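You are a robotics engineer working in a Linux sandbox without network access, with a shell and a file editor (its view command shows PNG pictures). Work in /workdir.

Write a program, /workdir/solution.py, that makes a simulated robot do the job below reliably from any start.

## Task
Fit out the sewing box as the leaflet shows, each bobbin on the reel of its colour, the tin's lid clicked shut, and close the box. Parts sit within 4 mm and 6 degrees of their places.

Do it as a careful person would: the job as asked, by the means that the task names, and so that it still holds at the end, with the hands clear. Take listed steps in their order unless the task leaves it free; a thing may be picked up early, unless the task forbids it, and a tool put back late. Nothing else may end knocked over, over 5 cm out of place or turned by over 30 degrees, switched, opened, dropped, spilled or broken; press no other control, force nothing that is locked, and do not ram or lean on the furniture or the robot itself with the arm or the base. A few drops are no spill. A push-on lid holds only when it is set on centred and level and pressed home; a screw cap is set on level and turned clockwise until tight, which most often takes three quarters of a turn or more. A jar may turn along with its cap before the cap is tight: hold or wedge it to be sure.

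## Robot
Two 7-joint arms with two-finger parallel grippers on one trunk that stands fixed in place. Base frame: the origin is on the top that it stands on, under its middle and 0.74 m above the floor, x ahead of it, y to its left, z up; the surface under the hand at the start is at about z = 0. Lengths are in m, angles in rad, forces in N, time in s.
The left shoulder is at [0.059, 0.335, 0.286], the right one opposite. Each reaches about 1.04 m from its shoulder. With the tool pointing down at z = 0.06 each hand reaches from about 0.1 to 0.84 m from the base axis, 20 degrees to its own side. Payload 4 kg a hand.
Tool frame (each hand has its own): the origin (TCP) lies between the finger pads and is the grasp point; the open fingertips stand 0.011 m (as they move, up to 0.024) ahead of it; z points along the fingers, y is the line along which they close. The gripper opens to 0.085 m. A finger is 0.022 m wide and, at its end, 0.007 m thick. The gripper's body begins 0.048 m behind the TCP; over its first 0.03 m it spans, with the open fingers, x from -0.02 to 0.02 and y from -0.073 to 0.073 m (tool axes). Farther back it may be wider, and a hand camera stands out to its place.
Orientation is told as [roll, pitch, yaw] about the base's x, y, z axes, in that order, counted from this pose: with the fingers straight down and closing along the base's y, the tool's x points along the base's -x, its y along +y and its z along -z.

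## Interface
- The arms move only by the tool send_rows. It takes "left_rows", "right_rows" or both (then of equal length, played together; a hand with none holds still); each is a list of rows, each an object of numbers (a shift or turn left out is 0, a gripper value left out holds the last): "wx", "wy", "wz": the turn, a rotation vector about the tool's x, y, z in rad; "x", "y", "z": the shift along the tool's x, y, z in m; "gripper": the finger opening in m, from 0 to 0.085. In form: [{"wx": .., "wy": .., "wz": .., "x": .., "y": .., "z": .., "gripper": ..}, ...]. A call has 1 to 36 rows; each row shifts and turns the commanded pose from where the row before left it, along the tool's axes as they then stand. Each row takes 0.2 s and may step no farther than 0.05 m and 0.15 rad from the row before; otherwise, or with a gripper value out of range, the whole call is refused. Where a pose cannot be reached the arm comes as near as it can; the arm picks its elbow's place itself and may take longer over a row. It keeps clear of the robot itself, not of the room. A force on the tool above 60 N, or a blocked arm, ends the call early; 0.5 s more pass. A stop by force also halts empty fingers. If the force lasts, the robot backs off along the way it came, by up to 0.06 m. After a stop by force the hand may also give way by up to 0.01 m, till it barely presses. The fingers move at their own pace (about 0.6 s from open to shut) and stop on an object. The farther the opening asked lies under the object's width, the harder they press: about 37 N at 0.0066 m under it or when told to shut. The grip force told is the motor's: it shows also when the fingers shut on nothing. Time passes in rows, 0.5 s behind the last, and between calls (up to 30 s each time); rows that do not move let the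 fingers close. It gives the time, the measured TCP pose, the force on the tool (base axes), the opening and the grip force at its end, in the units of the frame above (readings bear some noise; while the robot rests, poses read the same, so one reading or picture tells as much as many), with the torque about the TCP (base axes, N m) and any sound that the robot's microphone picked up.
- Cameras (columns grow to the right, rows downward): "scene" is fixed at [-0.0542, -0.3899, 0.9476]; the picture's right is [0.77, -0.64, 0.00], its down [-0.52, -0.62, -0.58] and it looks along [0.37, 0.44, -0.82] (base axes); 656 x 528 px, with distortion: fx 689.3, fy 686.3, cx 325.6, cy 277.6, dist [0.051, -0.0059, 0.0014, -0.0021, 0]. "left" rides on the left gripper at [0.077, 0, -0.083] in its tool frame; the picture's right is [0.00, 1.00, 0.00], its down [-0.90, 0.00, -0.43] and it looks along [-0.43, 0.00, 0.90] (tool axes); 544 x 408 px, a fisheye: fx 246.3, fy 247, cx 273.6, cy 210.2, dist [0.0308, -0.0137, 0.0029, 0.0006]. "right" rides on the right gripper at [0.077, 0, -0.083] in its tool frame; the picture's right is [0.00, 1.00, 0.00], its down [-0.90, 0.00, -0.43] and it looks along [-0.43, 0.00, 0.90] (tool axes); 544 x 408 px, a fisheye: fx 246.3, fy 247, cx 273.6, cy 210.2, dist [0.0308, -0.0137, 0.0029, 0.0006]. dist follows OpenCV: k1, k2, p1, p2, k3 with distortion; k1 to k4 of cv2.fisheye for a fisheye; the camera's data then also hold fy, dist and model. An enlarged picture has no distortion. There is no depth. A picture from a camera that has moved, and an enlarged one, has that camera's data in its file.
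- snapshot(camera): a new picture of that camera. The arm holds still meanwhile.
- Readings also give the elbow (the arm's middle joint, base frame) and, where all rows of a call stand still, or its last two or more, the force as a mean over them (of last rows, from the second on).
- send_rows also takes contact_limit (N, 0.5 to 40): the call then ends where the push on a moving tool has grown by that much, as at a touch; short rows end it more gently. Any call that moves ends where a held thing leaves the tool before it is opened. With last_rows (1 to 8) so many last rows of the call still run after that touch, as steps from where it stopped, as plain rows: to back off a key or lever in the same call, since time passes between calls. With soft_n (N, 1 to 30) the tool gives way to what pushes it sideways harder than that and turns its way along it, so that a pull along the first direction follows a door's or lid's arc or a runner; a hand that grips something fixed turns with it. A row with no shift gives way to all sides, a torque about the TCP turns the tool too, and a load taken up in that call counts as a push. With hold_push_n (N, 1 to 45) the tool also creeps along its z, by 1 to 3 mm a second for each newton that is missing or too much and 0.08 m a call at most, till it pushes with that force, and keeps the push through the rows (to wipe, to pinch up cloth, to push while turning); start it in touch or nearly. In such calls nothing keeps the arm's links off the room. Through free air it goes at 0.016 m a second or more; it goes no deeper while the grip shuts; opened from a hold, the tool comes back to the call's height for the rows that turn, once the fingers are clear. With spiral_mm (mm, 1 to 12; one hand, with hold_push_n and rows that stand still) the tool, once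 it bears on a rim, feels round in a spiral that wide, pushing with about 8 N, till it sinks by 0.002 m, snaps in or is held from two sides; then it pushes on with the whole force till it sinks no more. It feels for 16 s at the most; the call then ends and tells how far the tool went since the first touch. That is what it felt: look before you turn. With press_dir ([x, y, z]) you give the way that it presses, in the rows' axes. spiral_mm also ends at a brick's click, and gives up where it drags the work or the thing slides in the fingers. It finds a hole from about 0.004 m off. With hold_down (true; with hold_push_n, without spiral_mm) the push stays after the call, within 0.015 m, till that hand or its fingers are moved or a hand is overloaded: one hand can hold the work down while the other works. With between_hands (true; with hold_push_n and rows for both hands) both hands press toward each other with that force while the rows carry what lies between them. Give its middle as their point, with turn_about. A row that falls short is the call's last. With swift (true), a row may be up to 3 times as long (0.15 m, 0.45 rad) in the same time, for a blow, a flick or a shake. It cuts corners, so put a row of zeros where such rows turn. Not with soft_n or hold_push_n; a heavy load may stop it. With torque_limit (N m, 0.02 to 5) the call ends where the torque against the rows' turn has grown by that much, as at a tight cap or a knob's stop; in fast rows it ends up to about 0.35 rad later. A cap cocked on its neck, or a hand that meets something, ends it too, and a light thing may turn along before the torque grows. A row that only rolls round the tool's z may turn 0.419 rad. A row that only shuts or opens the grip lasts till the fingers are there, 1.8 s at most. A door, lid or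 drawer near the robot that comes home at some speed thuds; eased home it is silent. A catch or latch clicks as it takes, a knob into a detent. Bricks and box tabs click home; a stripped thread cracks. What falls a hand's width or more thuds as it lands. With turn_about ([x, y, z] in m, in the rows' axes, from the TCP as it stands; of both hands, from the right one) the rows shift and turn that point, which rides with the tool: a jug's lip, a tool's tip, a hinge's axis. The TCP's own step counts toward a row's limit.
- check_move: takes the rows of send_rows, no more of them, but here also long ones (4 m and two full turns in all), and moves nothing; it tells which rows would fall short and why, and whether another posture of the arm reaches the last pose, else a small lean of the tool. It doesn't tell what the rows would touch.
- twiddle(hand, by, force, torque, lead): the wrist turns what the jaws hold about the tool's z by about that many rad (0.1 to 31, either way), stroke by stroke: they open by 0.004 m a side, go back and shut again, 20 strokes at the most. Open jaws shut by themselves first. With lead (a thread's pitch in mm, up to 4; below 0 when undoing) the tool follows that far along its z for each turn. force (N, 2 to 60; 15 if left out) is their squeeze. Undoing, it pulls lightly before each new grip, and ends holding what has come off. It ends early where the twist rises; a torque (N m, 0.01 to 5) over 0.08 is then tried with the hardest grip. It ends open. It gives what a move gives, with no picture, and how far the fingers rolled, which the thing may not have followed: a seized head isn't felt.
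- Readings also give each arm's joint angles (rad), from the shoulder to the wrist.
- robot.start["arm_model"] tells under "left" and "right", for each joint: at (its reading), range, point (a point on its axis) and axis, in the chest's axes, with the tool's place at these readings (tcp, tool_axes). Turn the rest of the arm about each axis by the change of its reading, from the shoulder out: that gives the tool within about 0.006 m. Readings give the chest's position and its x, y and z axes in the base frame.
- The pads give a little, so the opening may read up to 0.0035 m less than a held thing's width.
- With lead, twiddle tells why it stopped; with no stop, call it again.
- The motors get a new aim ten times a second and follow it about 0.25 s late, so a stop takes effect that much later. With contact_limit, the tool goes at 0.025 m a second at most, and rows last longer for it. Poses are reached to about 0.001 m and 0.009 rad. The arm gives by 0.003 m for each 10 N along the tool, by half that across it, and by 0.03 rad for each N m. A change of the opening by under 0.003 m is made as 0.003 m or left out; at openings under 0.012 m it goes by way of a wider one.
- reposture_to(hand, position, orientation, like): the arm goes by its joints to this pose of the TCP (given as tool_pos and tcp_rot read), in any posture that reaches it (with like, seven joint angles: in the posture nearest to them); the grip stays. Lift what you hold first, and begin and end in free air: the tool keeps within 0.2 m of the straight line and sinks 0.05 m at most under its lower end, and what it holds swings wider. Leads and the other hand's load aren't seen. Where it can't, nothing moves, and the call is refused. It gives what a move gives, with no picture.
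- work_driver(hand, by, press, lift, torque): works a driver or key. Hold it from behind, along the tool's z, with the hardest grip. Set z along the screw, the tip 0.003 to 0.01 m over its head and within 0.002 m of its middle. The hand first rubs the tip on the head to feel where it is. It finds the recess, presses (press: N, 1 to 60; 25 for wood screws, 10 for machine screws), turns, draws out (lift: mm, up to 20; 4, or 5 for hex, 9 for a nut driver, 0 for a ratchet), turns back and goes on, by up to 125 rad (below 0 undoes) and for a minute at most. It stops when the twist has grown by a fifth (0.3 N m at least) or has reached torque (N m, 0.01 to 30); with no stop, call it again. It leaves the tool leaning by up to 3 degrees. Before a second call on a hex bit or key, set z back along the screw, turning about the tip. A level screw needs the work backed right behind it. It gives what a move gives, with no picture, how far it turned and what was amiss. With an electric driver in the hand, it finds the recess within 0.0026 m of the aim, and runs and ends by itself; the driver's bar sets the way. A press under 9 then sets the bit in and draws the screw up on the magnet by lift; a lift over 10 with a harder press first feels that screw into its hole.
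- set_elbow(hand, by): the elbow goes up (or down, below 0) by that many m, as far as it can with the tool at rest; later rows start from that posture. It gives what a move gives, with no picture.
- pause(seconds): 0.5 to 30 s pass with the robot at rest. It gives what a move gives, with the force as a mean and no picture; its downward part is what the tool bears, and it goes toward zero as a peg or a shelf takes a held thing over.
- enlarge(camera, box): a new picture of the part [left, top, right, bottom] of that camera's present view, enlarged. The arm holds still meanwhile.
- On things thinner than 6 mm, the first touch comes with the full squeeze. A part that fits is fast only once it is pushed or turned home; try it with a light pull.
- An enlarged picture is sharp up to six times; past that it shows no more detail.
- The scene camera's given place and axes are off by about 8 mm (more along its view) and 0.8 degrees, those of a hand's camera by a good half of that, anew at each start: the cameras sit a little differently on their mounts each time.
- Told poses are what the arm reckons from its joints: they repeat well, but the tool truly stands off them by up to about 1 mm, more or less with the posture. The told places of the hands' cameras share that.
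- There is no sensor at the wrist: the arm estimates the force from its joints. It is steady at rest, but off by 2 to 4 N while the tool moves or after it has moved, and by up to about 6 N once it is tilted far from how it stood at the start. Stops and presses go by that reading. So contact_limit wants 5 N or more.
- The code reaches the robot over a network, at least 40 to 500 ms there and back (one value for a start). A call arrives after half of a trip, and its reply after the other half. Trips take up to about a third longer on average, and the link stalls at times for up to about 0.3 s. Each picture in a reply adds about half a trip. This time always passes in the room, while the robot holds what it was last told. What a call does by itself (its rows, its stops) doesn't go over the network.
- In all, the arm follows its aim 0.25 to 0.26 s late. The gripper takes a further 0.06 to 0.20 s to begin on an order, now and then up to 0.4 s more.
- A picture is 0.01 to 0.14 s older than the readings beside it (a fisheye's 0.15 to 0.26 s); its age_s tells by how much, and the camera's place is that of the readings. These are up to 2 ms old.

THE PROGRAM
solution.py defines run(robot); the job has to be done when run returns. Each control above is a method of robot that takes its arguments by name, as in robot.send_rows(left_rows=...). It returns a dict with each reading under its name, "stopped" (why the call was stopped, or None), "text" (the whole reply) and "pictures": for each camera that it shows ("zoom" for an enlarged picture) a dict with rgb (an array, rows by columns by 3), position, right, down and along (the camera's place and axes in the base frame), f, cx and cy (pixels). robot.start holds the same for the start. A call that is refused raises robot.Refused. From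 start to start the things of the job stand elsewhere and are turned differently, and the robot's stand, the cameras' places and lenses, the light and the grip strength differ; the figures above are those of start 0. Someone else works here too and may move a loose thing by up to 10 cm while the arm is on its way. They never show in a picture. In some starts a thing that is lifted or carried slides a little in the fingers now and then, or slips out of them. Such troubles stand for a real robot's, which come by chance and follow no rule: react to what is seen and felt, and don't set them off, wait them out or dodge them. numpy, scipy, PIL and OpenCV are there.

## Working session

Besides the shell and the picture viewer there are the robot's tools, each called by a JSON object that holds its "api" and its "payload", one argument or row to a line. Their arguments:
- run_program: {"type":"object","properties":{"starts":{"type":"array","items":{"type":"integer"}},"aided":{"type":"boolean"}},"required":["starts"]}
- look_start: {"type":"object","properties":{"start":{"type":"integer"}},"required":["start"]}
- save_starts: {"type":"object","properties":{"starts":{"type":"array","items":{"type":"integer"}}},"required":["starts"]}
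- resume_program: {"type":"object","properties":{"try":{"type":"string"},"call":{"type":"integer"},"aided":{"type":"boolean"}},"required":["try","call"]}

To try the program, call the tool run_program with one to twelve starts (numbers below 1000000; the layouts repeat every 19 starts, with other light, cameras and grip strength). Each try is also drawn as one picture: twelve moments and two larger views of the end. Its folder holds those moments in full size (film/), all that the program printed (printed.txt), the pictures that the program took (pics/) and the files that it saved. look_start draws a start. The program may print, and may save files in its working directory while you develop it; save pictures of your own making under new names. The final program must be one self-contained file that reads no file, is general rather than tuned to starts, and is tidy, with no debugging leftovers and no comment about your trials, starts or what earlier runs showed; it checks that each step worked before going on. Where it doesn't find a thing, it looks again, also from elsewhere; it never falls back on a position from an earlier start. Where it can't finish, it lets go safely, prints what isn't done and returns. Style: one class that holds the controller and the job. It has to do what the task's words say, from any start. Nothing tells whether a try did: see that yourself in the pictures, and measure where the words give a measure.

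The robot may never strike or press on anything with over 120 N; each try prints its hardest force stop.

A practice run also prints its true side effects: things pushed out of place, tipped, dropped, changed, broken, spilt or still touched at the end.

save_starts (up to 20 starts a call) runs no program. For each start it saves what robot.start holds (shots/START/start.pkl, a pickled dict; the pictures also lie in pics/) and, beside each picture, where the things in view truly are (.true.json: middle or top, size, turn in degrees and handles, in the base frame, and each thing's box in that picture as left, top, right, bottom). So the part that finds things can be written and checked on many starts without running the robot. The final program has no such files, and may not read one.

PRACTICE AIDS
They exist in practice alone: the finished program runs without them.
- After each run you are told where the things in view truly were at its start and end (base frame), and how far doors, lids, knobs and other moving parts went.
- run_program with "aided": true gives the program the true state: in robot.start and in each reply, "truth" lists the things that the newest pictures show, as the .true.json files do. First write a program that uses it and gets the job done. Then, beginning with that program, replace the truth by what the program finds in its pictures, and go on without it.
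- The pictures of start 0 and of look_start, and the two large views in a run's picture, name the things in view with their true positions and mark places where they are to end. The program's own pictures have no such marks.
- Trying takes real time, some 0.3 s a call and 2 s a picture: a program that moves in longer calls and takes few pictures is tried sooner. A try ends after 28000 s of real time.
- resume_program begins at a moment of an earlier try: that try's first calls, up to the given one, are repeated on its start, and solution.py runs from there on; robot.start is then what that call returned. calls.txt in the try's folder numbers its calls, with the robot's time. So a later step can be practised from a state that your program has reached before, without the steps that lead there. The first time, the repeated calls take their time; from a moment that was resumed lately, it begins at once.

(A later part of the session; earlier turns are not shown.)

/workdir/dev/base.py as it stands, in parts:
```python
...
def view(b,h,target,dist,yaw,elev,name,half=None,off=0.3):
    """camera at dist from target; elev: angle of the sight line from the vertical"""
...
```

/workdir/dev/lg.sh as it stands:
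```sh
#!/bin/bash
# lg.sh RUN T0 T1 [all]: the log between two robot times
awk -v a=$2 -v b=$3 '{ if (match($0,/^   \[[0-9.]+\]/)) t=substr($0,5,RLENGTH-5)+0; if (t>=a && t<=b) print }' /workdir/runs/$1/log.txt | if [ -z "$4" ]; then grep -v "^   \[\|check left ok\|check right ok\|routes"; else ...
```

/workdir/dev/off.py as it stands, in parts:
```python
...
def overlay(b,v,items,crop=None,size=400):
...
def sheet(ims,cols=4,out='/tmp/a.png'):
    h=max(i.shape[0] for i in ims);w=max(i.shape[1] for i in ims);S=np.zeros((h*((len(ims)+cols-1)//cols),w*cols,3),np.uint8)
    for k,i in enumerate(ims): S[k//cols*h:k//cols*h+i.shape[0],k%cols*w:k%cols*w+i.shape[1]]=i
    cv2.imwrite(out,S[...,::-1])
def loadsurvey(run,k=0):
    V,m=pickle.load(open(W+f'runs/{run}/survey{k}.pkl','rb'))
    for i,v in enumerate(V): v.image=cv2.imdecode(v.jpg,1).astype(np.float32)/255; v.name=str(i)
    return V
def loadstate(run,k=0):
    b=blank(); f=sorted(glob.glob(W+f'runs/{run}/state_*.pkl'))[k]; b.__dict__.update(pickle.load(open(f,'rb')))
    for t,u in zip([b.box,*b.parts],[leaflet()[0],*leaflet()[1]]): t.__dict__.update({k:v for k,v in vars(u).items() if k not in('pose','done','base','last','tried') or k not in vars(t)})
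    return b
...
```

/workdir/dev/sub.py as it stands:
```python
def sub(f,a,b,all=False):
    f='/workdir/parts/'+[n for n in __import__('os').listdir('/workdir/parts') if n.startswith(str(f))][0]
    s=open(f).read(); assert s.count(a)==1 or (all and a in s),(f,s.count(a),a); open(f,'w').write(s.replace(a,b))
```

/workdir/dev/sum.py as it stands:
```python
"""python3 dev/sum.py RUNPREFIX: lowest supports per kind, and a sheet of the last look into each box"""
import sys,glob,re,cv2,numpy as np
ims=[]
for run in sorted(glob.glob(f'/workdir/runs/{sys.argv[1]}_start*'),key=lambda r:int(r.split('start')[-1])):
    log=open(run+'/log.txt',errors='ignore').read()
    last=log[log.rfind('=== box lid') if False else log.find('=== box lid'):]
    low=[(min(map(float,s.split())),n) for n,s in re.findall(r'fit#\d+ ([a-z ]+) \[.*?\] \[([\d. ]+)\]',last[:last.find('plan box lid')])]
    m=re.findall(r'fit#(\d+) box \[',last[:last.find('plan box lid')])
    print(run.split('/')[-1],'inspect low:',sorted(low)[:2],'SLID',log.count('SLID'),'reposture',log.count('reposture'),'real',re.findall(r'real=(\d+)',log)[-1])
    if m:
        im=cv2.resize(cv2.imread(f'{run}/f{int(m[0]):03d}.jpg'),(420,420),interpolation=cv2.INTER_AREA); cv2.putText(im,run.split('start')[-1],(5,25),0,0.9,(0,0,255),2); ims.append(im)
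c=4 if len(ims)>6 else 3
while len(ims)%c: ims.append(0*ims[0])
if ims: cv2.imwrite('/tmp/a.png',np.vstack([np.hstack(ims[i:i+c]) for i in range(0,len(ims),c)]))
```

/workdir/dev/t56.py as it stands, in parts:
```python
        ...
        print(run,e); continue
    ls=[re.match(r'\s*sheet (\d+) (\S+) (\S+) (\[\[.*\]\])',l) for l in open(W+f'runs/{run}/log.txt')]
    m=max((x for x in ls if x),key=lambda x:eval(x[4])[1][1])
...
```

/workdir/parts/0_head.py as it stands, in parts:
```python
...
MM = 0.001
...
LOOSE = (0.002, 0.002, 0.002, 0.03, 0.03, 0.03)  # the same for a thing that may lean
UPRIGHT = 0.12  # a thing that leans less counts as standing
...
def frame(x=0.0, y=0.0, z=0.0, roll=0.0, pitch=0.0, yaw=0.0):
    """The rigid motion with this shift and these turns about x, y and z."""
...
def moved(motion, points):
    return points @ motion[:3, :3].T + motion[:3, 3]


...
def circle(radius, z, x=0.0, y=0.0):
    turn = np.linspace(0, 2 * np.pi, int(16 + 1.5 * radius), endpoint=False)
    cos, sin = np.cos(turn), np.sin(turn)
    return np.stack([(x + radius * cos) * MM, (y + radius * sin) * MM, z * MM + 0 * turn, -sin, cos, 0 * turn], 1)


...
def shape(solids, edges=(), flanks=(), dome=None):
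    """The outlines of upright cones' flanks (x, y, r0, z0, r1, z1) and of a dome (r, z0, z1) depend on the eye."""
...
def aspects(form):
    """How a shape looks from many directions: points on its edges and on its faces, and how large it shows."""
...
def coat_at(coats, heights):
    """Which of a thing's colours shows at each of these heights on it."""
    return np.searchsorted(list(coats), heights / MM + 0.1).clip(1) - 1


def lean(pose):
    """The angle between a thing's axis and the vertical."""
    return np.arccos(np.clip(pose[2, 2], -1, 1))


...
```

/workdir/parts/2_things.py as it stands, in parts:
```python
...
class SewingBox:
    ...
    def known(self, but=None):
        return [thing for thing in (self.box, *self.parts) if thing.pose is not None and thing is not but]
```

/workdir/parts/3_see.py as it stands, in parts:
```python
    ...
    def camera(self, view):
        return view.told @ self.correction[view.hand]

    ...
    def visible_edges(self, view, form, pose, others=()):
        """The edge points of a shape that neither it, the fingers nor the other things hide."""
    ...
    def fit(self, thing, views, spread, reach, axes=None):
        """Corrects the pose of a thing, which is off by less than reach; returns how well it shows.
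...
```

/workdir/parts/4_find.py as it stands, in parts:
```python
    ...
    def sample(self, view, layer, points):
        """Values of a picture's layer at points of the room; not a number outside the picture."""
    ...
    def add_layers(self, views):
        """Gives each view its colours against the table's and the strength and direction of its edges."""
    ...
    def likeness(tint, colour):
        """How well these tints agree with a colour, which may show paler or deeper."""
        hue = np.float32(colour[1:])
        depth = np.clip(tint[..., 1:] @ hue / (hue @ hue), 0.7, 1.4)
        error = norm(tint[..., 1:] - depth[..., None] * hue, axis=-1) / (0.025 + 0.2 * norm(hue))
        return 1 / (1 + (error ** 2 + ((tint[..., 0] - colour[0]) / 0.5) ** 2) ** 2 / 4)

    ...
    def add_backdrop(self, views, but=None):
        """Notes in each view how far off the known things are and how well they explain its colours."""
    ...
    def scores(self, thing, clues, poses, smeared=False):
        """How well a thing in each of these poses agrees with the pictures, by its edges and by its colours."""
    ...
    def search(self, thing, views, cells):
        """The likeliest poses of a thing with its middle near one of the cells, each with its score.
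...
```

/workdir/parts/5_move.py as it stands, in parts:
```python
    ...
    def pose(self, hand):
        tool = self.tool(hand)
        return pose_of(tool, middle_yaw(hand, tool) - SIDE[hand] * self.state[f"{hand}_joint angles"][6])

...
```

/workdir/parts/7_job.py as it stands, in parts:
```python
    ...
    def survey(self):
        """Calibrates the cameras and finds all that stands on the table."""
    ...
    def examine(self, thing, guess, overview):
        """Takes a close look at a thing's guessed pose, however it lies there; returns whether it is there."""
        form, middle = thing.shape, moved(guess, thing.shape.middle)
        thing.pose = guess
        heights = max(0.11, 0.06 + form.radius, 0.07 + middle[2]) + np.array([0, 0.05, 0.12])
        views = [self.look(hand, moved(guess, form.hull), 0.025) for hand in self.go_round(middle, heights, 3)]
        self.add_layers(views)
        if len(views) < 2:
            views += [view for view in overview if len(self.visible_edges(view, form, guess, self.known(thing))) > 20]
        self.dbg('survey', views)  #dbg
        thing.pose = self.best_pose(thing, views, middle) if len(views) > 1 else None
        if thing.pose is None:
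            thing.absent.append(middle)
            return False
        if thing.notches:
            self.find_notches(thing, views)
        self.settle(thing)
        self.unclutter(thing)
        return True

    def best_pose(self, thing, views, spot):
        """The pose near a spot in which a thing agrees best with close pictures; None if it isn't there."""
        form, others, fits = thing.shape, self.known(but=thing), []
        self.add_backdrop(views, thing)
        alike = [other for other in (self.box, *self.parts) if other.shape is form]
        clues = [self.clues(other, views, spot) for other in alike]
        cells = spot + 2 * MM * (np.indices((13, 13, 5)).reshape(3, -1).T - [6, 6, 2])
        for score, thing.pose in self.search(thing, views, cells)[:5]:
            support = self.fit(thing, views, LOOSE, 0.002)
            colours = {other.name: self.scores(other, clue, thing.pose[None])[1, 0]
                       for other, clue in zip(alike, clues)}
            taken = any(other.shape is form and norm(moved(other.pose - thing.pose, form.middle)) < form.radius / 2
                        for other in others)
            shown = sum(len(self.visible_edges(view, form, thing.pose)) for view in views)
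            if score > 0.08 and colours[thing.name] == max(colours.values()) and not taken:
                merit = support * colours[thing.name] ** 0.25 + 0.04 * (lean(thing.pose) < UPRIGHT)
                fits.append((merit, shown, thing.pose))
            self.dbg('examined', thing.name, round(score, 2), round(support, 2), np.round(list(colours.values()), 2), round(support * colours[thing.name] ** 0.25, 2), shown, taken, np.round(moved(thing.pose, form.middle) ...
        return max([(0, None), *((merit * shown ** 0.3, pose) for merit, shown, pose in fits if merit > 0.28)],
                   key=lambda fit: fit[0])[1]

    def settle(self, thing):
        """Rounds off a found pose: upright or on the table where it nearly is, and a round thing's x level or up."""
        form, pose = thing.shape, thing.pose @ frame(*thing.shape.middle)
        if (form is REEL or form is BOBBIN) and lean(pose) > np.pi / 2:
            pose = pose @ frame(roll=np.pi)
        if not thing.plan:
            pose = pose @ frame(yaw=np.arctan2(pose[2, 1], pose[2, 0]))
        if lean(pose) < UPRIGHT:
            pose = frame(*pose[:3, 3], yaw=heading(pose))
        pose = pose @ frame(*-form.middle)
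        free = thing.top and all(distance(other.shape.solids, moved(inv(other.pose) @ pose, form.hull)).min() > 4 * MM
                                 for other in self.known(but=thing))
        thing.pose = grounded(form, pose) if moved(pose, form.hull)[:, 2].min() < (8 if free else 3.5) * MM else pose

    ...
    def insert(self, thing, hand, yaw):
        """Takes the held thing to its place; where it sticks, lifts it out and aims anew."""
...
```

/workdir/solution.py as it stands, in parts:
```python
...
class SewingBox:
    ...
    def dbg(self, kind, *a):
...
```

{"api": "run_program", "payload": {
  "starts": [67,45,46,47,50,51]
}}

```text
start 67: the program ran to its end; ended at 1545 s after 854 calls; force stops 0; side effects: none; picture: runs/028_start67/film.png
truly, at the start (base frame, m): sewing box middle [0.224, 0.161, 0.018], turned 179.0 degrees; long divider middle [0.496, 0.438, 0.026], turned -84.0 degrees; short divider middle [0.463, 0.435, 0.026], turned -84.0 degrees; short divider middle [0.429, 0.431, 0.026], turned -84.0 degrees; peg rail middle [0.322, -0.099, 0.034], turned -88.0 degrees; cotton reel middle [0.457, 0.168, 0.022], turned 74.0 degrees; full bobbin middle [0.24, -0.131, 0.006], turned 81.0 degrees; cotton reel middle [0.022, -0.199, 0.022], turned -129.0 degrees; full bobbin middle [0.479, -0.029, 0.006], turned 5.0 degrees; cotton reel middle [0.516, -0.125, 0.022], turned 110.0 degrees; full bobbin middle [0.083, -0.05, 0.006], turned -169.0 degrees; cotton reel middle [0.142, 0.007, 0.022], turned -112.0 degrees; full bobbin middle [0.225, -0.029, 0.006], turned -100.0 degrees; cotton reel middle [0.511, -0.076, 0.022], turned -86.0 degrees; full bobbin middle [0.126, -0.159, 0.006], turned -65.0 degrees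; felt pincushion middle [0.464, 0.271, 0.018], turned 93.0 degrees
truly, at the end (base frame, m): sewing box middle [0.223, 0.161, 0.018], turned 179.0 degrees; long divider middle [0.222, 0.154, 0.028], turned 179.0 degrees; short divider middle [0.183, 0.193, 0.028], turned -92.0 degrees; short divider middle [0.264, 0.191, 0.028], turned -91.0 degrees; peg rail middle [0.221, 0.114, 0.042], turned -2.0 degrees; cotton reel middle [0.311, 0.111, 0.038], turned 72.0 degrees; full bobbin middle [0.311, 0.111, 0.066], turned 79.0 degrees; full bobbin middle [0.266, 0.113, 0.066], turned 4.0 degrees; cotton reel middle [0.221, 0.114, 0.038], turned -160.0 degrees; full bobbin middle [0.222, 0.115, 0.066], turned 170.0 degrees; cotton reel middle [0.177, 0.115, 0.038], turned -114.0 degrees; full bobbin middle [0.177, 0.115, 0.066], turned -102.0 degrees; cotton reel middle [0.132, 0.116, 0.038], turned -72.0 degrees; full bobbin middle [0.131, 0.117, 0.066], turned -141.0 degrees; felt pincushion middle [0.305, 0.196, 0.026], turned 76.0 degrees; steel thimble middle [0.224, 0.217, 0.019], turned 76.0 degrees
At 763 s: the green bobbin has slipped out of the fingers
The job is done.

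start 45: the program ran to its end; ended at 2963 s after 1396 calls; force stops 0; side effects: none; picture: runs/028_start45/film.png
truly, at the start (base frame, m): sewing box middle [0.315, 0.198, 0.018], turned -82.0 degrees; long divider middle [0.496, 0.454, 0.026], turned -81.0 degrees; short divider middle [0.463, 0.449, 0.026], turned -81.0 degrees; short divider middle [0.429, 0.443, 0.026], turned -81.0 degrees; peg rail middle [0.338, -0.103, 0.034], turned -88.0 degrees; cotton reel middle [0.437, -0.126, 0.022], turned -10.0 degrees; full bobbin middle [0.399, -0.065, 0.006], turned 104.0 degrees; cotton reel middle [0.164, 0.25, 0.022], turned 126.0 degrees; full bobbin middle [0.194, 0.0, 0.006], turned 162.0 degrees; cotton reel middle [0.474, -0.051, 0.022], turned 160.0 degrees; full bobbin middle [0.171, 0.089, 0.006], turned -89.0 degrees; cotton reel middle [0.09, -0.04, 0.022], turned -125.0 degrees; full bobbin middle [0.147, -0.011, 0.006], turned -146.0 degrees; cotton reel middle [0.102, 0.223, 0.022], turned 107.0 degrees; full bobbin middle [0.461, 0.19, 0.006], turned -28.0 degrees; felt pincushion middle [0.472, 0.072, 0.018], turned -51.0 degrees
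truly, at the end (base frame, m): sewing box middle [0.315, 0.198, 0.018], turned -82.0 degrees; long divider middle [0.324, 0.199, 0.028], turned -82.0 degrees; short divider middle [0.291, 0.154, 0.028], turned 8.0 degrees; short divider middle [0.28, 0.233, 0.028], turned 8.0 degrees; peg rail middle [0.364, 0.206, 0.042], turned -82.0 degrees; cotton reel middle [0.35, 0.295, 0.038], turned -1.0 degrees; full bobbin middle [0.351, 0.294, 0.066], turned 127.0 degrees; cotton reel middle [0.357, 0.251, 0.038], turned 165.0 degrees; full bobbin middle [0.357, 0.251, 0.066], turned 161.0 degrees; cotton reel middle [0.364, 0.205, 0.038], turned 154.0 degrees; full bobbin middle [0.364, 0.206, 0.066], turned -80.0 degrees; cotton reel middle [0.371, 0.162, 0.038], turned 16.0 degrees; full bobbin middle [0.37, 0.161, 0.066], turned -149.0 degrees; cotton reel middle [0.376, 0.116, 0.038], turned 70.0 degrees; full bobbin middle [0.376, 0.117, 0.066], turned -41.0 degrees; felt pincushion middle [0.268, 0.274, 0.026], turned -59.0 degrees
At 903 s: the blue reel doesn't sit in its place
At 1085 s: the yellow bobbin has slipped out of the fingers
At 1768 s: the right hand has no clear way
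At 1806 s: the yellow bobbin isn't where it was
The job is done.

start 46: the program ran to its end; ended at 1403 s after 748 calls; force stops 0; side effects: none; picture: runs/028_start46/film.png
truly, at the start (base frame, m): sewing box middle [0.286, 0.09, 0.018], turned -88.0 degrees; long divider middle [0.486, 0.324, 0.026], turned -79.0 degrees; short divider middle [0.453, 0.318, 0.026], turned -79.0 degrees; short divider middle [0.419, 0.312, 0.026], turned -79.0 degrees; peg rail middle [0.325, -0.193, 0.034], turned -90.0 degrees; cotton reel middle [0.219, -0.181, 0.022], turned 141.0 degrees; full bobbin middle [0.127, 0.185, 0.006], turned -152.0 degrees; cotton reel middle [0.224, -0.254, 0.022], turned -123.0 degrees; full bobbin middle [0.169, -0.202, 0.006], turned -156.0 degrees; cotton reel middle [0.12, -0.074, 0.022], turned -159.0 degrees; full bobbin middle [0.402, -0.258, 0.006], turned 5.0 degrees; cotton reel middle [0.074, -0.142, 0.022], turned -74.0 degrees; full bobbin middle [0.071, 0.094, 0.006], turned -14.0 degrees; cotton reel middle [0.254, -0.33, 0.022], turned 158.0 degrees; full bobbin middle [0.15, 0.058, 0.006], turned 68.0 degrees; felt pincushion middle [0.453, 0.009, 0.018], turned -96.0 degrees
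truly, at the end (base frame, m): sewing box middle [0.286, 0.091, 0.018], turned -88.0 degrees; long divider middle [0.294, 0.091, 0.028], turned -88.0 degrees; short divider middle [0.254, 0.13, 0.028], turned 2.0 degrees; short divider middle [0.257, 0.05, 0.028], turned 2.0 degrees; peg rail middle [0.334, 0.094, 0.042], turned -88.0 degrees; cotton reel middle [0.33, 0.184, 0.038], turned 159.0 degrees; full bobbin middle [0.33, 0.184, 0.066], turned -90.0 degrees; cotton reel middle [0.332, 0.139, 0.038], turned -140.0 degrees; full bobbin middle [0.332, 0.139, 0.066], turned -154.0 degrees; cotton reel middle [0.334, 0.094, 0.038], turned -157.0 degrees; full bobbin middle [0.334, 0.095, 0.066], turned 8.0 degrees; cotton reel middle [0.335, 0.049, 0.038], turned 34.0 degrees; full bobbin middle [0.335, 0.049, 0.066], turned 43.0 degrees; cotton reel middle [0.337, 0.005, 0.038], turned -156.0 degrees; full bobbin middle [0.338, 0.005, 0.066], turned 100.0 degrees; felt pincushion middle [0.246, 0.171, 0.026], turned -109.0 degrees
At 251 s: the long divider has slipped out of the fingers
At 740 s: the purple reel isn't between the fingers
The job is done.

start 47: the program ran to its end; ended at 1209 s after 690 calls; force stops 0; side effects: none; picture: runs/028_start47/film.png
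truly, at the start (base frame, m): sewing box middle [0.285, 0.185, 0.018], turned -90.0 degrees; long divider middle [0.493, 0.427, 0.026], turned -101.0 degrees; short divider middle [0.46, 0.434, 0.026], turned -101.0 degrees; short divider middle [0.426, 0.44, 0.026], turned -101.0 degrees; peg rail middle [0.318, -0.099, 0.034], turned -86.0 degrees; cotton reel middle [0.46, 0.036, 0.022], turned -25.0 degrees; full bobbin middle [0.216, -0.214, 0.006], turned -70.0 degrees; cotton reel middle [0.125, 0.174, 0.022], turned -173.0 degrees; full bobbin middle [0.141, 0.017, 0.006], turned 54.0 degrees; cotton reel middle [0.174, -0.052, 0.022], turned 29.0 degrees; full bobbin middle [0.465, 0.1, 0.006], turned -53.0 degrees; cotton reel middle [0.444, 0.198, 0.022], turned -126.0 degrees; full bobbin middle [0.151, 0.115, 0.006], turned 95.0 degrees; cotton reel middle [0.417, -0.06, 0.022], turned 84.0 degrees; full bobbin middle [0.022, -0.171, 0.006], turned -83.0 degrees; felt pincushion middle [0.539, -0.094, 0.018], turned 22.0 degrees
truly, at the end (base frame, m): sewing box middle [0.284, 0.185, 0.018], turned -90.0 degrees; long divider middle [0.292, 0.185, 0.028], turned -90.0 degrees; short divider middle [0.253, 0.145, 0.028], turned 0.0 degrees; short divider middle [0.253, 0.225, 0.028], turned 0.0 degrees; peg rail middle [0.332, 0.186, 0.042], turned -90.0 degrees; cotton reel middle [0.332, 0.276, 0.038], turned -24.0 degrees; full bobbin middle [0.332, 0.275, 0.066], turned -70.0 degrees; cotton reel middle [0.333, 0.23, 0.038], turned 52.0 degrees; full bobbin middle [0.332, 0.231, 0.066], turned 69.0 degrees; cotton reel middle [0.333, 0.187, 0.038], turned 44.0 degrees; full bobbin middle [0.332, 0.186, 0.066], turned -68.0 degrees; cotton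 reel middle [0.332, 0.141, 0.038], turned -96.0 degrees; full bobbin middle [0.333, 0.141, 0.066], turned 108.0 degrees; cotton reel middle [0.333, 0.096, 0.038], turned 84.0 degrees; felt pincushion middle [0.247, 0.265, 0.026], turned 38.0 degrees; steel thimble middle [0.227, 0.185, 0.019], turned -144.0 degrees
At 852 s: the needle case isn't where it was
The job is done.

start 50: the program ran to its end; ended at 1270 s after 676 calls; force stops 0; side effects: none; picture: runs/028_start50/film.png
truly, at the start (base frame, m): sewing box middle [0.285, 0.185, 0.018], turned -90.0 degrees; long divider middle [0.493, 0.479, 0.026], turned -60.0 degrees; short divider middle [0.464, 0.462, 0.026], turned -60.0 degrees; short divider middle [0.435, 0.445, 0.026], turned -60.0 degrees; peg rail middle [0.372, -0.128, 0.034], turned -91.0 degrees; cotton reel middle [0.44, -0.205, 0.022], turned 11.0 degrees; full bobbin middle [0.096, 0.262, 0.006], turned 35.0 degrees; cotton reel middle [0.46, 0.005, 0.022], turned -74.0 degrees; full bobbin middle [0.309, -0.321, 0.006], turned -36.0 degrees; cotton reel middle [0.193, -0.168, 0.022], turned -41.0 degrees; full bobbin middle [0.196, -0.007, 0.006], turned 13.0 degrees; cotton reel middle [0.276, -0.026, 0.022], turned -135.0 degrees; full bobbin middle [0.231, -0.214, 0.006], turned 9.0 degrees; cotton reel middle [0.084, 0.092, 0.022], turned -24.0 degrees; full bobbin middle [0.421, 0.156, 0.006], turned -57.0 degrees; felt pincushion middle [0.428, 0.078, 0.018], turned -90.0 degrees
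truly, at the end (base frame, m): sewing box middle [0.285, 0.185, 0.018], turned -90.0 degrees; long divider middle [0.293, 0.184, 0.028], turned -90.0 degrees; short divider middle [0.254, 0.225, 0.028], turned 0.0 degrees; short divider middle [0.254, 0.144, 0.028], turned 0.0 degrees; peg rail middle [0.334, 0.185, 0.042], turned -91.0 degrees; cotton reel middle [0.335, 0.276, 0.038], turned 10.0 degrees; full bobbin middle [0.335, 0.275, 0.066], turned 19.0 degrees; cotton reel middle [0.334, 0.23, 0.038], turned -29.0 degrees; full bobbin middle [0.334, 0.23, 0.066], turned -37.0 degrees; cotton reel middle [0.334, 0.184, 0.038], turned -27.0 degrees; full bobbin middle [0.334, 0.185, 0.066], turned 12.0 degrees; cotton reel middle [0.333, 0.141, 0.038], turned -76.0 degrees; full bobbin middle [0.333, 0.14, 0.066], turned 4.0 degrees; full bobbin middle [0.333, 0.095, 0.066], turned -62.0 degrees; felt pincushion middle [0.249, 0.266, 0.026], turned -74.0 degrees; steel thimble middle [0.229, 0.184, 0.019], turned -167.0 degrees
The job is done.

start 51: the program ran to its end; ended at 1344 s after 761 calls; force stops 0; side effects: none; picture: runs/028_start51/film.png
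truly, at the start (base frame, m): sewing box middle [0.289, 0.184, 0.018], turned -79.0 degrees; long divider middle [0.496, 0.463, 0.026], turned -88.0 degrees; short divider middle [0.462, 0.462, 0.026], turned -88.0 degrees; short divider middle [0.428, 0.46, 0.026], turned -88.0 degrees; peg rail middle [0.35, -0.122, 0.034], turned -93.0 degrees; cotton reel middle [0.067, -0.109, 0.022], turned 165.0 degrees; full bobbin middle [0.134, 0.157, 0.006], turned 130.0 degrees; cotton reel middle [0.199, -0.009, 0.022], turned 58.0 degrees; full bobbin middle [0.287, -0.092, 0.006], turned 87.0 degrees; cotton reel middle [0.129, 0.091, 0.022], turned 86.0 degrees; full bobbin middle [0.131, 0.043, 0.006], turned -157.0 degrees; cotton reel middle [0.177, -0.113, 0.022], turned -56.0 degrees; full bobbin middle [0.245, -0.147, 0.006], turned -111.0 degrees; cotton reel middle [0.173, -0.191, 0.022], turned -86.0 degrees; full bobbin middle [0.288, -0.236, 0.006], turned -95.0 degrees; felt pincushion middle [0.45, 0.096, 0.018], turned -14.0 degrees
truly, at the end (base frame, m): sewing box middle [0.29, 0.185, 0.018], turned -79.0 degrees; long divider middle [0.297, 0.186, 0.028], turned -79.0 degrees; short divider middle [0.267, 0.14, 0.028], turned 11.0 degrees; short divider middle [0.252, 0.218, 0.028], turned 11.0 degrees; peg rail middle [0.338, 0.193, 0.042], turned -79.0 degrees; cotton reel middle [0.321, 0.283, 0.038], turned -138.0 degrees; full bobbin middle [0.321, 0.282, 0.066], turned 140.0 degrees; cotton reel middle [0.329, 0.238, 0.038], turned 99.0 degrees; full bobbin middle [0.329, 0.238, 0.066], turned 113.0 degrees; cotton reel middle [0.338, 0.193, 0.038], turned 82.0 degrees; full bobbin middle [0.338, 0.194, 0.066], turned -147.0 degrees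; cotton reel middle [0.346, 0.149, 0.038], turned 19.0 degrees; full bobbin middle [0.346, 0.15, 0.066], turned -101.0 degrees; cotton reel middle [0.354, 0.104, 0.038], turned -60.0 degrees; full bobbin middle [0.354, 0.105, 0.066], turned -78.0 degrees; felt pincushion middle [0.238, 0.257, 0.026], turned 26.0 degrees
At 538 s: the green reel isn't between the fingers
At 973 s: the needle case has slipped out of the fingers
The job is done.
```

```bash
cd /workdir && python3 dev/sum.py 028 && bash dev/lg.sh 028_start45 1070 2400 | grep -v '^  sweep\|^  routes\|^  check\|fit#' | cut -c1-140 | awk '{k=$1} k==p && (k=="plan"||k=="examined"){n++; next} {if(n)print "   (+"n")"; n=0; p=k; print}' | head -120
```

```text
028_start45 inspect low: [(0.27, 'green bobbin'), (0.27, 'purple bobbin')] SLID 2 reposture 32 real 2401
028_start46 inspect low: [(0.37, 'tin lid'), (0.39, 'pincushion')] SLID 0 reposture 9 real 1371
028_start47 inspect low: [(0.29, 'red reel'), (0.32, 'red bobbin')] SLID 0 reposture 6 real 1256
028_start50 inspect low: [(0.42, 'pincushion'), (0.43, 'tin lid')] SLID 1 reposture 5 real 1276
028_start51 inspect low: [(0.37, 'tin lid'), (0.38, 'tin lid')] SLID 0 reposture 9 real 1358
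028_start67 inspect low: [(0.35, 'purple reel'), (0.44, 'tin lid')] SLID 1 reposture 9 real 1518
  TROUBLE the yellow bobbin has slipped out of the fingers 
=== yellow bobbin t=1096.6 real=1074
  survey10 8 views
  guess yellow bobbin 0.17 [228.  31.   8.] 0.29
  survey11 3 views
  examined yellow bobbin 0.2 0.49 [0.43 0.27 0.15 0.22 0.26] 0.35 259 False [224.  28.   6.] 0.02
   (+4)
  guess yellow bobbin 0.13 [172.  89.   6.] 0.04
  survey12 3 views
  examined yellow bobbin 0.12 0.49 [0.18 0.09 0.17 0.19 0.19] 0.27 259 True [171.  89.   6.] 0.01
   (+4)
  guess yellow bobbin 0.08 [364. 202.  61.] 0.22
  survey13 3 views
  examined yellow bobbin 0.05 0.37 [0.   0.05 0.   0.   0.  ] 0.17 264 False [368. 202.  60.] 0.02
   (+4)
  guess yellow bobbin 0.08 [ 204. -106.   28.] 0.41
  survey14 3 views
  examined yellow bobbin 0.04 0.35 [0.1  0.07 0.06 0.06 0.07] 0.18 258 False [ 217. -115.   30.] 0.35
   (+4)
  survey15 26 views
  guess yellow bobbin 0.15 [ 236. -435.    7.] 0.0
  survey16 3 views
  examined yellow bobbin 0.09 0.31 [0.01 0.06 0.01 0.01 0.01] 0.15 262 False [ 236. -434.    8.] 0.05
   (+4)
  guess yellow bobbin 0.11 [ 137. -306.    6.] 0.0
  survey17 3 views
  examined yellow bobbin 0.02 0.13 [0.22 0.17 0.1  0.11 0.13] 0.08 267 False [ 134. -335.    9.] 1.21
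   (+4)
  guess yellow bobbin 0.1 [ 204. -469.   11.] 1.17
  survey18 3 views
  examined yellow bobbin 0.05 0.14 [0.19 0.21 0.16 0.17 0.16] 0.1 211 False [ 197. -458.   13.] 1.86
   (+4)
  guess yellow bobbin 0.09 [ 192. -503.   10.] 1.65
  survey19 3 views
  examined yellow bobbin 0.05 0.13 [0.23 0.29 0.22 0.2  0.19] 0.09 231 False [ 201. -491.   14.] 1.8
   (+4)
  guess yellow bobbin 0.09 [ 427. -221.   14.] 0.27
  survey20 3 views
  examined yellow bobbin 0.05 0.21 [0.09 0.17 0.07 0.06 0.06] 0.14 271 False [ 434. -237.   29.] 0.92
   (+4)
  survey21 26 views
  guess yellow bobbin 0.12 [157.  -1.   6.] 0.07
  survey22 3 views
  examined yellow bobbin 0.09 0.68 [0.06 0.02 0.09 0.16 0.13] 0.25 262 True [147. -10.   6.] 0.01
   (+4)
  guess yellow bobbin 0.08 [  53. -454.   10.] 1.57
  TROUBLE the right hand has no clear way 
=== yellow bobbin t=1776.5 real=1550
  plan yellow bobbin right [ 0.047 -0.457  0.034 -0.281 -0.366 -4.035] [ 0.331 -0.03   0.036  0.    -0.85  -3.142] 4.96
  TROUBLE the yellow bobbin isn't where it was 
=== yellow bobbin t=1817.8 real=1578
  survey23 8 views
  guess yellow bobbin 0.15 [  27. -448.    7.] 0.2
  survey24 3 views
  examined yellow bobbin 0.07 0.37 [0.01 0.08 0.   0.   0.  ] 0.2 264 False [  26. -449.    8.] 0.43
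   (+4)
  guess yellow bobbin 0.12 [ 235. -435.    8.] 0.1
  survey25 3 views
  examined yellow bobbin 0.09 0.29 [0.01 0.08 0.01 0.   0.  ] 0.15 259 False [ 236. -435.    7.] 0.09
   (+4)
  guess yellow bobbin 0.1 [ 190. -299.   11.] 1.59
  survey26 3 views
  examined yellow bobbin 0.05 0.25 [0.12 0.1  0.07 0.08 0.09] 0.14 217 False [ 185. -305.   11.] 1.06
   (+4)
  guess yellow bobbin 0.09 [ 140. -308.    6.] 0.01
  survey27 3 views
  examined yellow bobbin 0.02 0.11 [0.21 0.15 0.09 0.11 0.13] 0.07 195 False [ 131. -340.   12.] 1.88
   (+4)
  survey28 26 views
  guess yellow bobbin 0.28 [224.  29.   6.] 0.0
  survey29 3 views
  examined yellow bobbin 0.29 0.62 [0.3  0.48 0.38 0.32 0.29] 0.51 259 False [224.  30.   6.] 0.01
   (+4)
  plan yellow bobbin left [0.224 0.03  0.027 0.    0.    1.152] [0.357 0.25  0.085 0.    0.    1.187] 0.78
  grip 0.55 0.63 [-0.3 -0.9  1.4] [ 0.027 -0.016 -0.   ]
  lower 16 [ 0.  -0.7  0.3  4.   3.   4.5]
  lower 0 [-0.2  0.2  1.  -2.   0.  -2.5]
  grip 0.63 0.68 [-0.2  0.1  0.7] [ 0.045 -0.026  0.   ]
  rise 1.0 [-0.1  0.2]
  placed [-0.1  0.8  0. ]
=== green bobbin t=2282.1 real=1889
  plan green bobbin right [0.171 0.09  0.027 0.    0.    0.   ] [0.364 0.205 0.085 0.    0.    0.14 ] 0.89
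  grip 0.65 0.7 [-0.2  0.2 -0.1] [ 0.    -0.014 -0.   ]
  lower 16 [ 0.4  0.6  0.5  0.  -2.  -0.5]
  lower 0 [-0.1  0.2  1.8  2.  -2.  -0.5]
  grip 0.7 0.75 [-0.3  0.1  0.9] [ 0.    -0.013 -0.   ]
  rise 1.8 [-0.   0.3]
  placed [0.7 0.5 0. ]
=== blue bobbin t=2324.0 real=1919
  plan blue bobbin right [ 0.147 -0.011  0.027  0.     0.    -2.618] [ 0.37   0.162  0.085  0.     0.    -2.74 ] 0.84
  grip 0.68 0.74 [0.8 0.2 2.6] [-0.006  0.025 -0.   ]
  lower 16 [-0.   0.2 -0.6  0.   1.  -1.5]
  lower 0 [-0.2  0.1  0.  -2.   1.  -1.5]
  grip 0.66 0.76 [0.8 0.3 2.8] [-0.008  0.034 -0.   ]
  rise 0.0 [-0.2  0.2]
  placed [-0.2  0.2  0. ]
=== purple bobbin t=2361.8 real=1946
```

View /tmp/a.png

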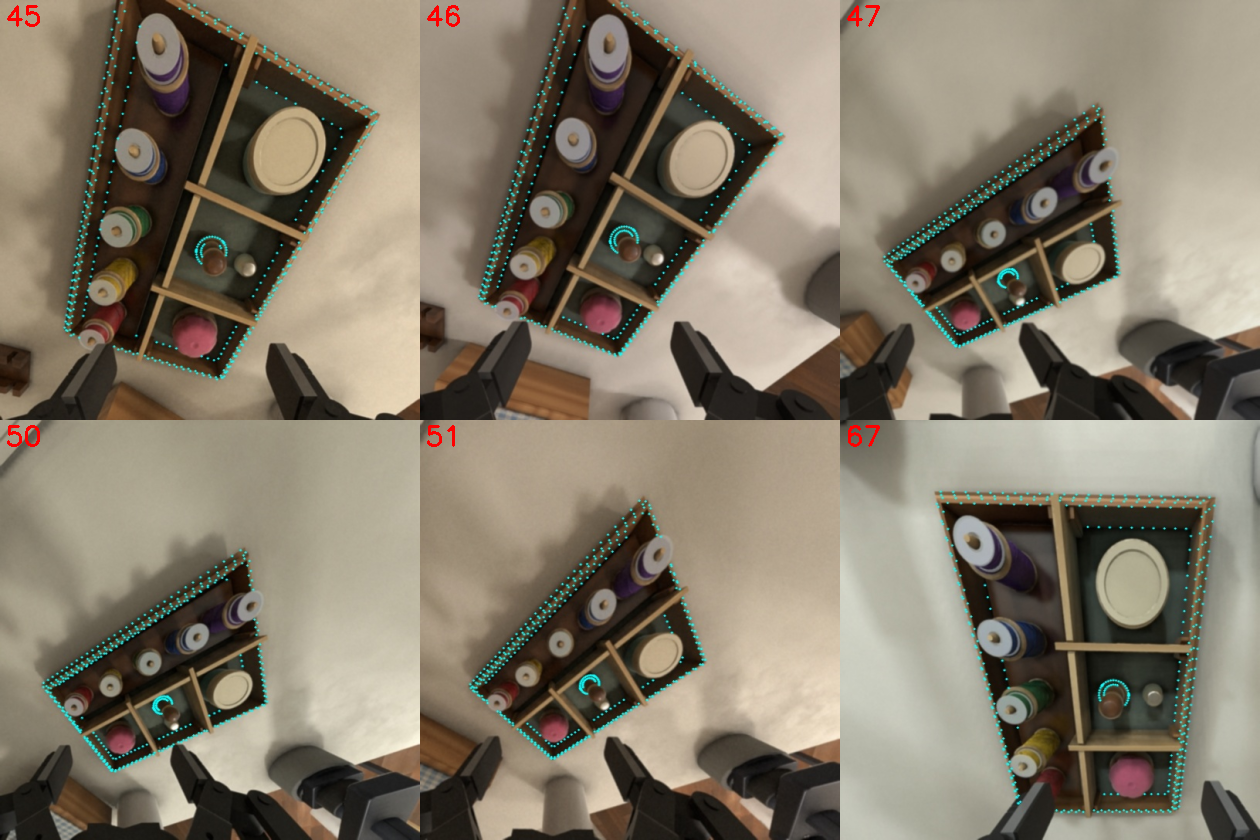

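```bash
cd /workdir && cat > dev/t72.py <<'E'
exec(open('/workdir/dev/off.py').read())
run='028_start45'
fs=sorted(glob.glob(W+f'runs/{run}/state_*.pkl')); ts=[float(f.split('_')[-1][:-4]) for f in fs]
b=loadstate(run,int(np.argmin(abs(np.array(ts)-1096)))); b.dbg=lambda *a:None
t=[p for p in b.parts if p.name=='yellow bobbin'][0]; ims=[]
for k in (11,29):
    V=loadsurvey(run,k); b.add_layers(V); t.pose=frame(0.224,0.029,0); print(b.fit(t,V,LOOSE,0.002),t.pose[:3,3],[v.hand for v in V])
    ims+=[overlay(b,v,[(t.shape,t.pose,b.known(t))],40,300) for v in V]
    looks=aspects(t.shape); b.add_backdrop(V,t)
    for v in V:
        eye=moved(inv(t.pose),b.camera(v)[:3,3])-t.shape.middle; j=(looks.sights@eye).argmax()
        P=looks.points[j,48:]; c=coat_at(t.coats,P[:,2]); ti=b.sample(v,v.tint,moved(t.pose,P))
        print([(int((c==i).sum()),np.round(np.nanmedian(ti[c==i],0),2).tolist()) for i in (1,2)], 'table',np.round(np.median(v.tint.reshape(-1,3),0),2))
sheet(ims,3)
E
python3 dev/t72.py
```

```text
0.5017702307906117 [2.23792650e-01 2.83442030e-02 1.95597593e-04] ['left', 'left', 'left']
[(5, [-0.30000001192092896, 0.1899999976158142, 0.8500000238418579]), (26, [0.10000000149011612, 0.029999999329447746, -0.029999999329447746])] table [ 0.15  0.04 -0.02]
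[(8, [-0.33000001311302185, 0.10999999940395355, 0.2199999988079071]), (24, [0.09000000357627869, 0.019999999552965164, -0.029999999329447746])] table [ 0.18  0.04 -0.03]
[(13, [-0.6000000238418579, 0.1599999964237213, 0.33000001311302185]), (19, [0.10000000149011612, 0.019999999552965164, -0.05000000074505806])] table [ 0.14  0.04 -0.03]
0.6228285590438442 [0.22421641 0.02968693 0.0005586 ] ['right', 'right', 'right']
[(5, [-0.49000000953674316, 0.1599999964237213, 0.9300000071525574]), (26, [-0.019999999552965164, -0.019999999552965164, -0.009999999776482582])] table [ 0.03 -0.   -0.01]
[(8, [-0.4399999976158142, 0.11999999731779099, 0.47999998927116394]), (24, [0.019999999552965164, -0.019999999552965164, -0.029999999329447746])] table [ 0.1  -0.   -0.01]
[(13, [-0.8299999833106995, 0.14000000059604645, 0.49000000953674316]), (19, [0.05000000074505806, -0.019999999552965164, -0.029999999329447746])] table [ 0.13 -0.01 -0.02]
```

View /tmp/a.png

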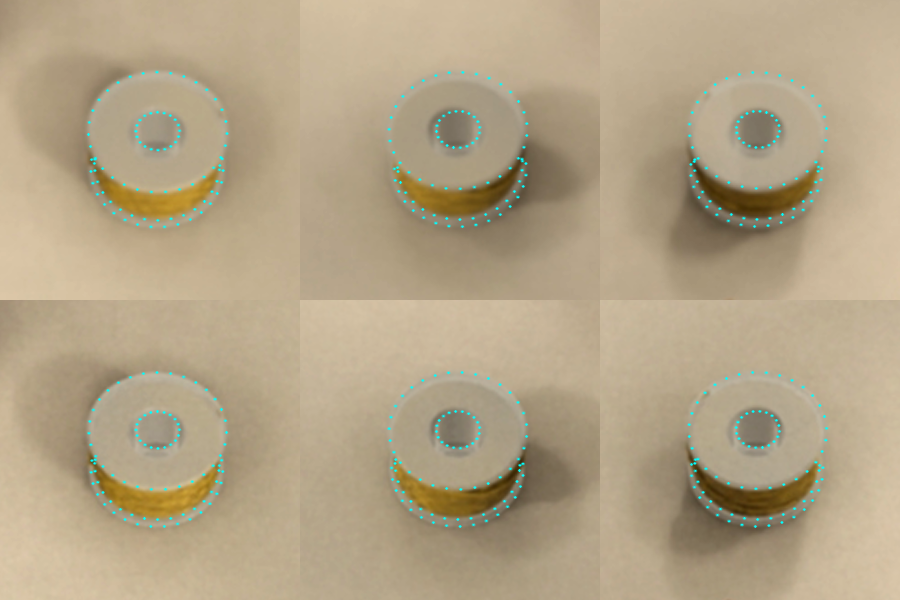

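```bash
cd /workdir && cat > /tmp/e.py <<'E'
import sys; sys.path.insert(0,'/workdir/dev')
from sub import sub
s=open('/workdir/parts/7_job.py').read()
a=s.index('    def best_pose'); z=s.index('    def settle')
sub(7,s[a:z],'''    def best_pose(self, thing, views, spot):
        """The pose near a spot in which a thing agrees best with close pictures; None if it isn't there."""
        form, others, fits = thing.shape, self.known(but=thing), []
        self.add_backdrop(views, thing)
        clues = self.clues(thing, views, spot)
        cells = spot + 2 * MM * (np.indices((13, 13, 5)).reshape(3, -1).T - [6, 6, 2])
        for score, thing.pose in self.search(thing, views, cells)[:5]:
            support = self.fit(thing, views, LOOSE, 0.002)
            merit = support * self.scores(thing, clues, thing.pose[None])[1, 0] ** 0.25
            taken = any(other.shape is form and norm(moved(other.pose - thing.pose, form.middle)) < form.radius / 2
                        for other in others)
            shown = sum(len(self.visible_edges(view, form, thing.pose)) for view in views)
            if score > 0.08 and not taken and (thing.plan or self.has_its_colour(thing, views)):
                fits.append((merit + 0.04 * (lean(thing.pose) < UPRIGHT), shown, thing.pose))
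            self.dbg('examined', thing.name, round(score, 2), round(support, 2), [], round(merit, 2), shown, taken, np.round(moved(thing.pose, form.middle) * 1000), round(lean(thing.pose), 2))  #dbg
        return max([(0, None), *((merit * shown ** 0.3, pose) for merit, shown, pose in fits if merit > 0.28)],
                   key=lambda fit: fit[0])[1]

    def has_its_colour(self, thing, views):
        """Whether the side of a round thing shows its own colour rather than that of another of its kind."""
        band = shape(thing.shape.solids / MM, [circle(*thing.side[1:])])
        spots = [self.visible_edges(view, band, thing.pose, self.known(but=thing))[:, :3] for view in views]
        tints = np.vstack([self.sample(view, view.tint, moved(thing.pose, seen)) for view, seen in zip(views, spots)])
        votes = {other.name: self.likeness(tints, other.side[0]).sum() for other in self.parts if other.shape is thing.shape]
        self.dbg('votes', len(tints), np.round(list(votes.values()), 1))  #dbg
        return votes[thing.name] + 1 > max(votes.values())

'''.replace('''other.side[0]).sum() for other in self.parts if other''','''other.side[0]).sum()
                 for other in self.parts if other'''))
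sub(7,'''        thing.pose = guess
        heights''','''        heights''')
E
python3 /tmp/e.py
cat > dev/t73.py <<'E'
exec(open('/workdir/dev/off.py').read())
# identity votes on all close looks at reels and bobbins
import re
for run in sorted(os.path.basename(d) for p in sys.argv[1:] for d in glob.glob(W+f'runs/{p}*')):
    try: L=open(W+f'runs/{run}/log.txt').read().split('\n')
    except: continue
    b=None
    for i,l in enumerate(L):
        m=re.match(r'\s*survey(\d+) 3 views',l)
        if not m: continue
        for l2 in L[i+1:i+4]:
            e=re.match(r'\s*examined (\w+ (?:reel|bobbin)) ([\d.]+) .*(True|False) \[(.*?)\] ([\d.]+)',l2)
            if e: break
        if not e or float(e[2])<0.1: continue
        if b is None: b=loadstate(run,0); b.dbg=lambda *a:None
        t=[p for p in b.parts if p.name==e[1]][0]; V=loadsurvey(run,m[1]); b.add_layers(V); keep=[p.pose for p in b.parts]
        for p in b.parts: p.pose=None
        spot=np.array(list(map(float,e[4].split())))*MM
        b.add_backdrop(V,t); t.pose=b.search(t,V,spot+2*MM*(np.indices((7,7,5)).reshape(3,-1).T-[3,3,2]))[0][1]; b.fit(t,V,LOOSE,0.002)
        b.dbg=lambda k,*a:print(run[2:].replace('start',''),e[1],e[2],e[3][0],round(lean(t.pose),1),*a,end=' '); print(b.has_its_colour(t,V),flush=True); b.dbg=lambda *a:None
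        for p,k in zip(b.parts,keep): p.pose=k
E
timeout 560 python3 dev/t73.py 028 027 026 2>&1 | tail -50
```

```text
Traceback (most recent call last):
  File "/workdir/dev/t73.py", line 1, in <module>
    exec(open('/workdir/dev/off.py').read())
    ~~~~^^^^^^^^^^^^^^^^^^^^^^^^^^^^^^^^^^^^
  File "<string>", line 12, in <module>
  File "core", line 1377
    for other in self.parts if other.shape is thing.shape]
                                                         ^
SyntaxError: closing parenthesis ']' does not match opening parenthesis '{' on line 1376
```

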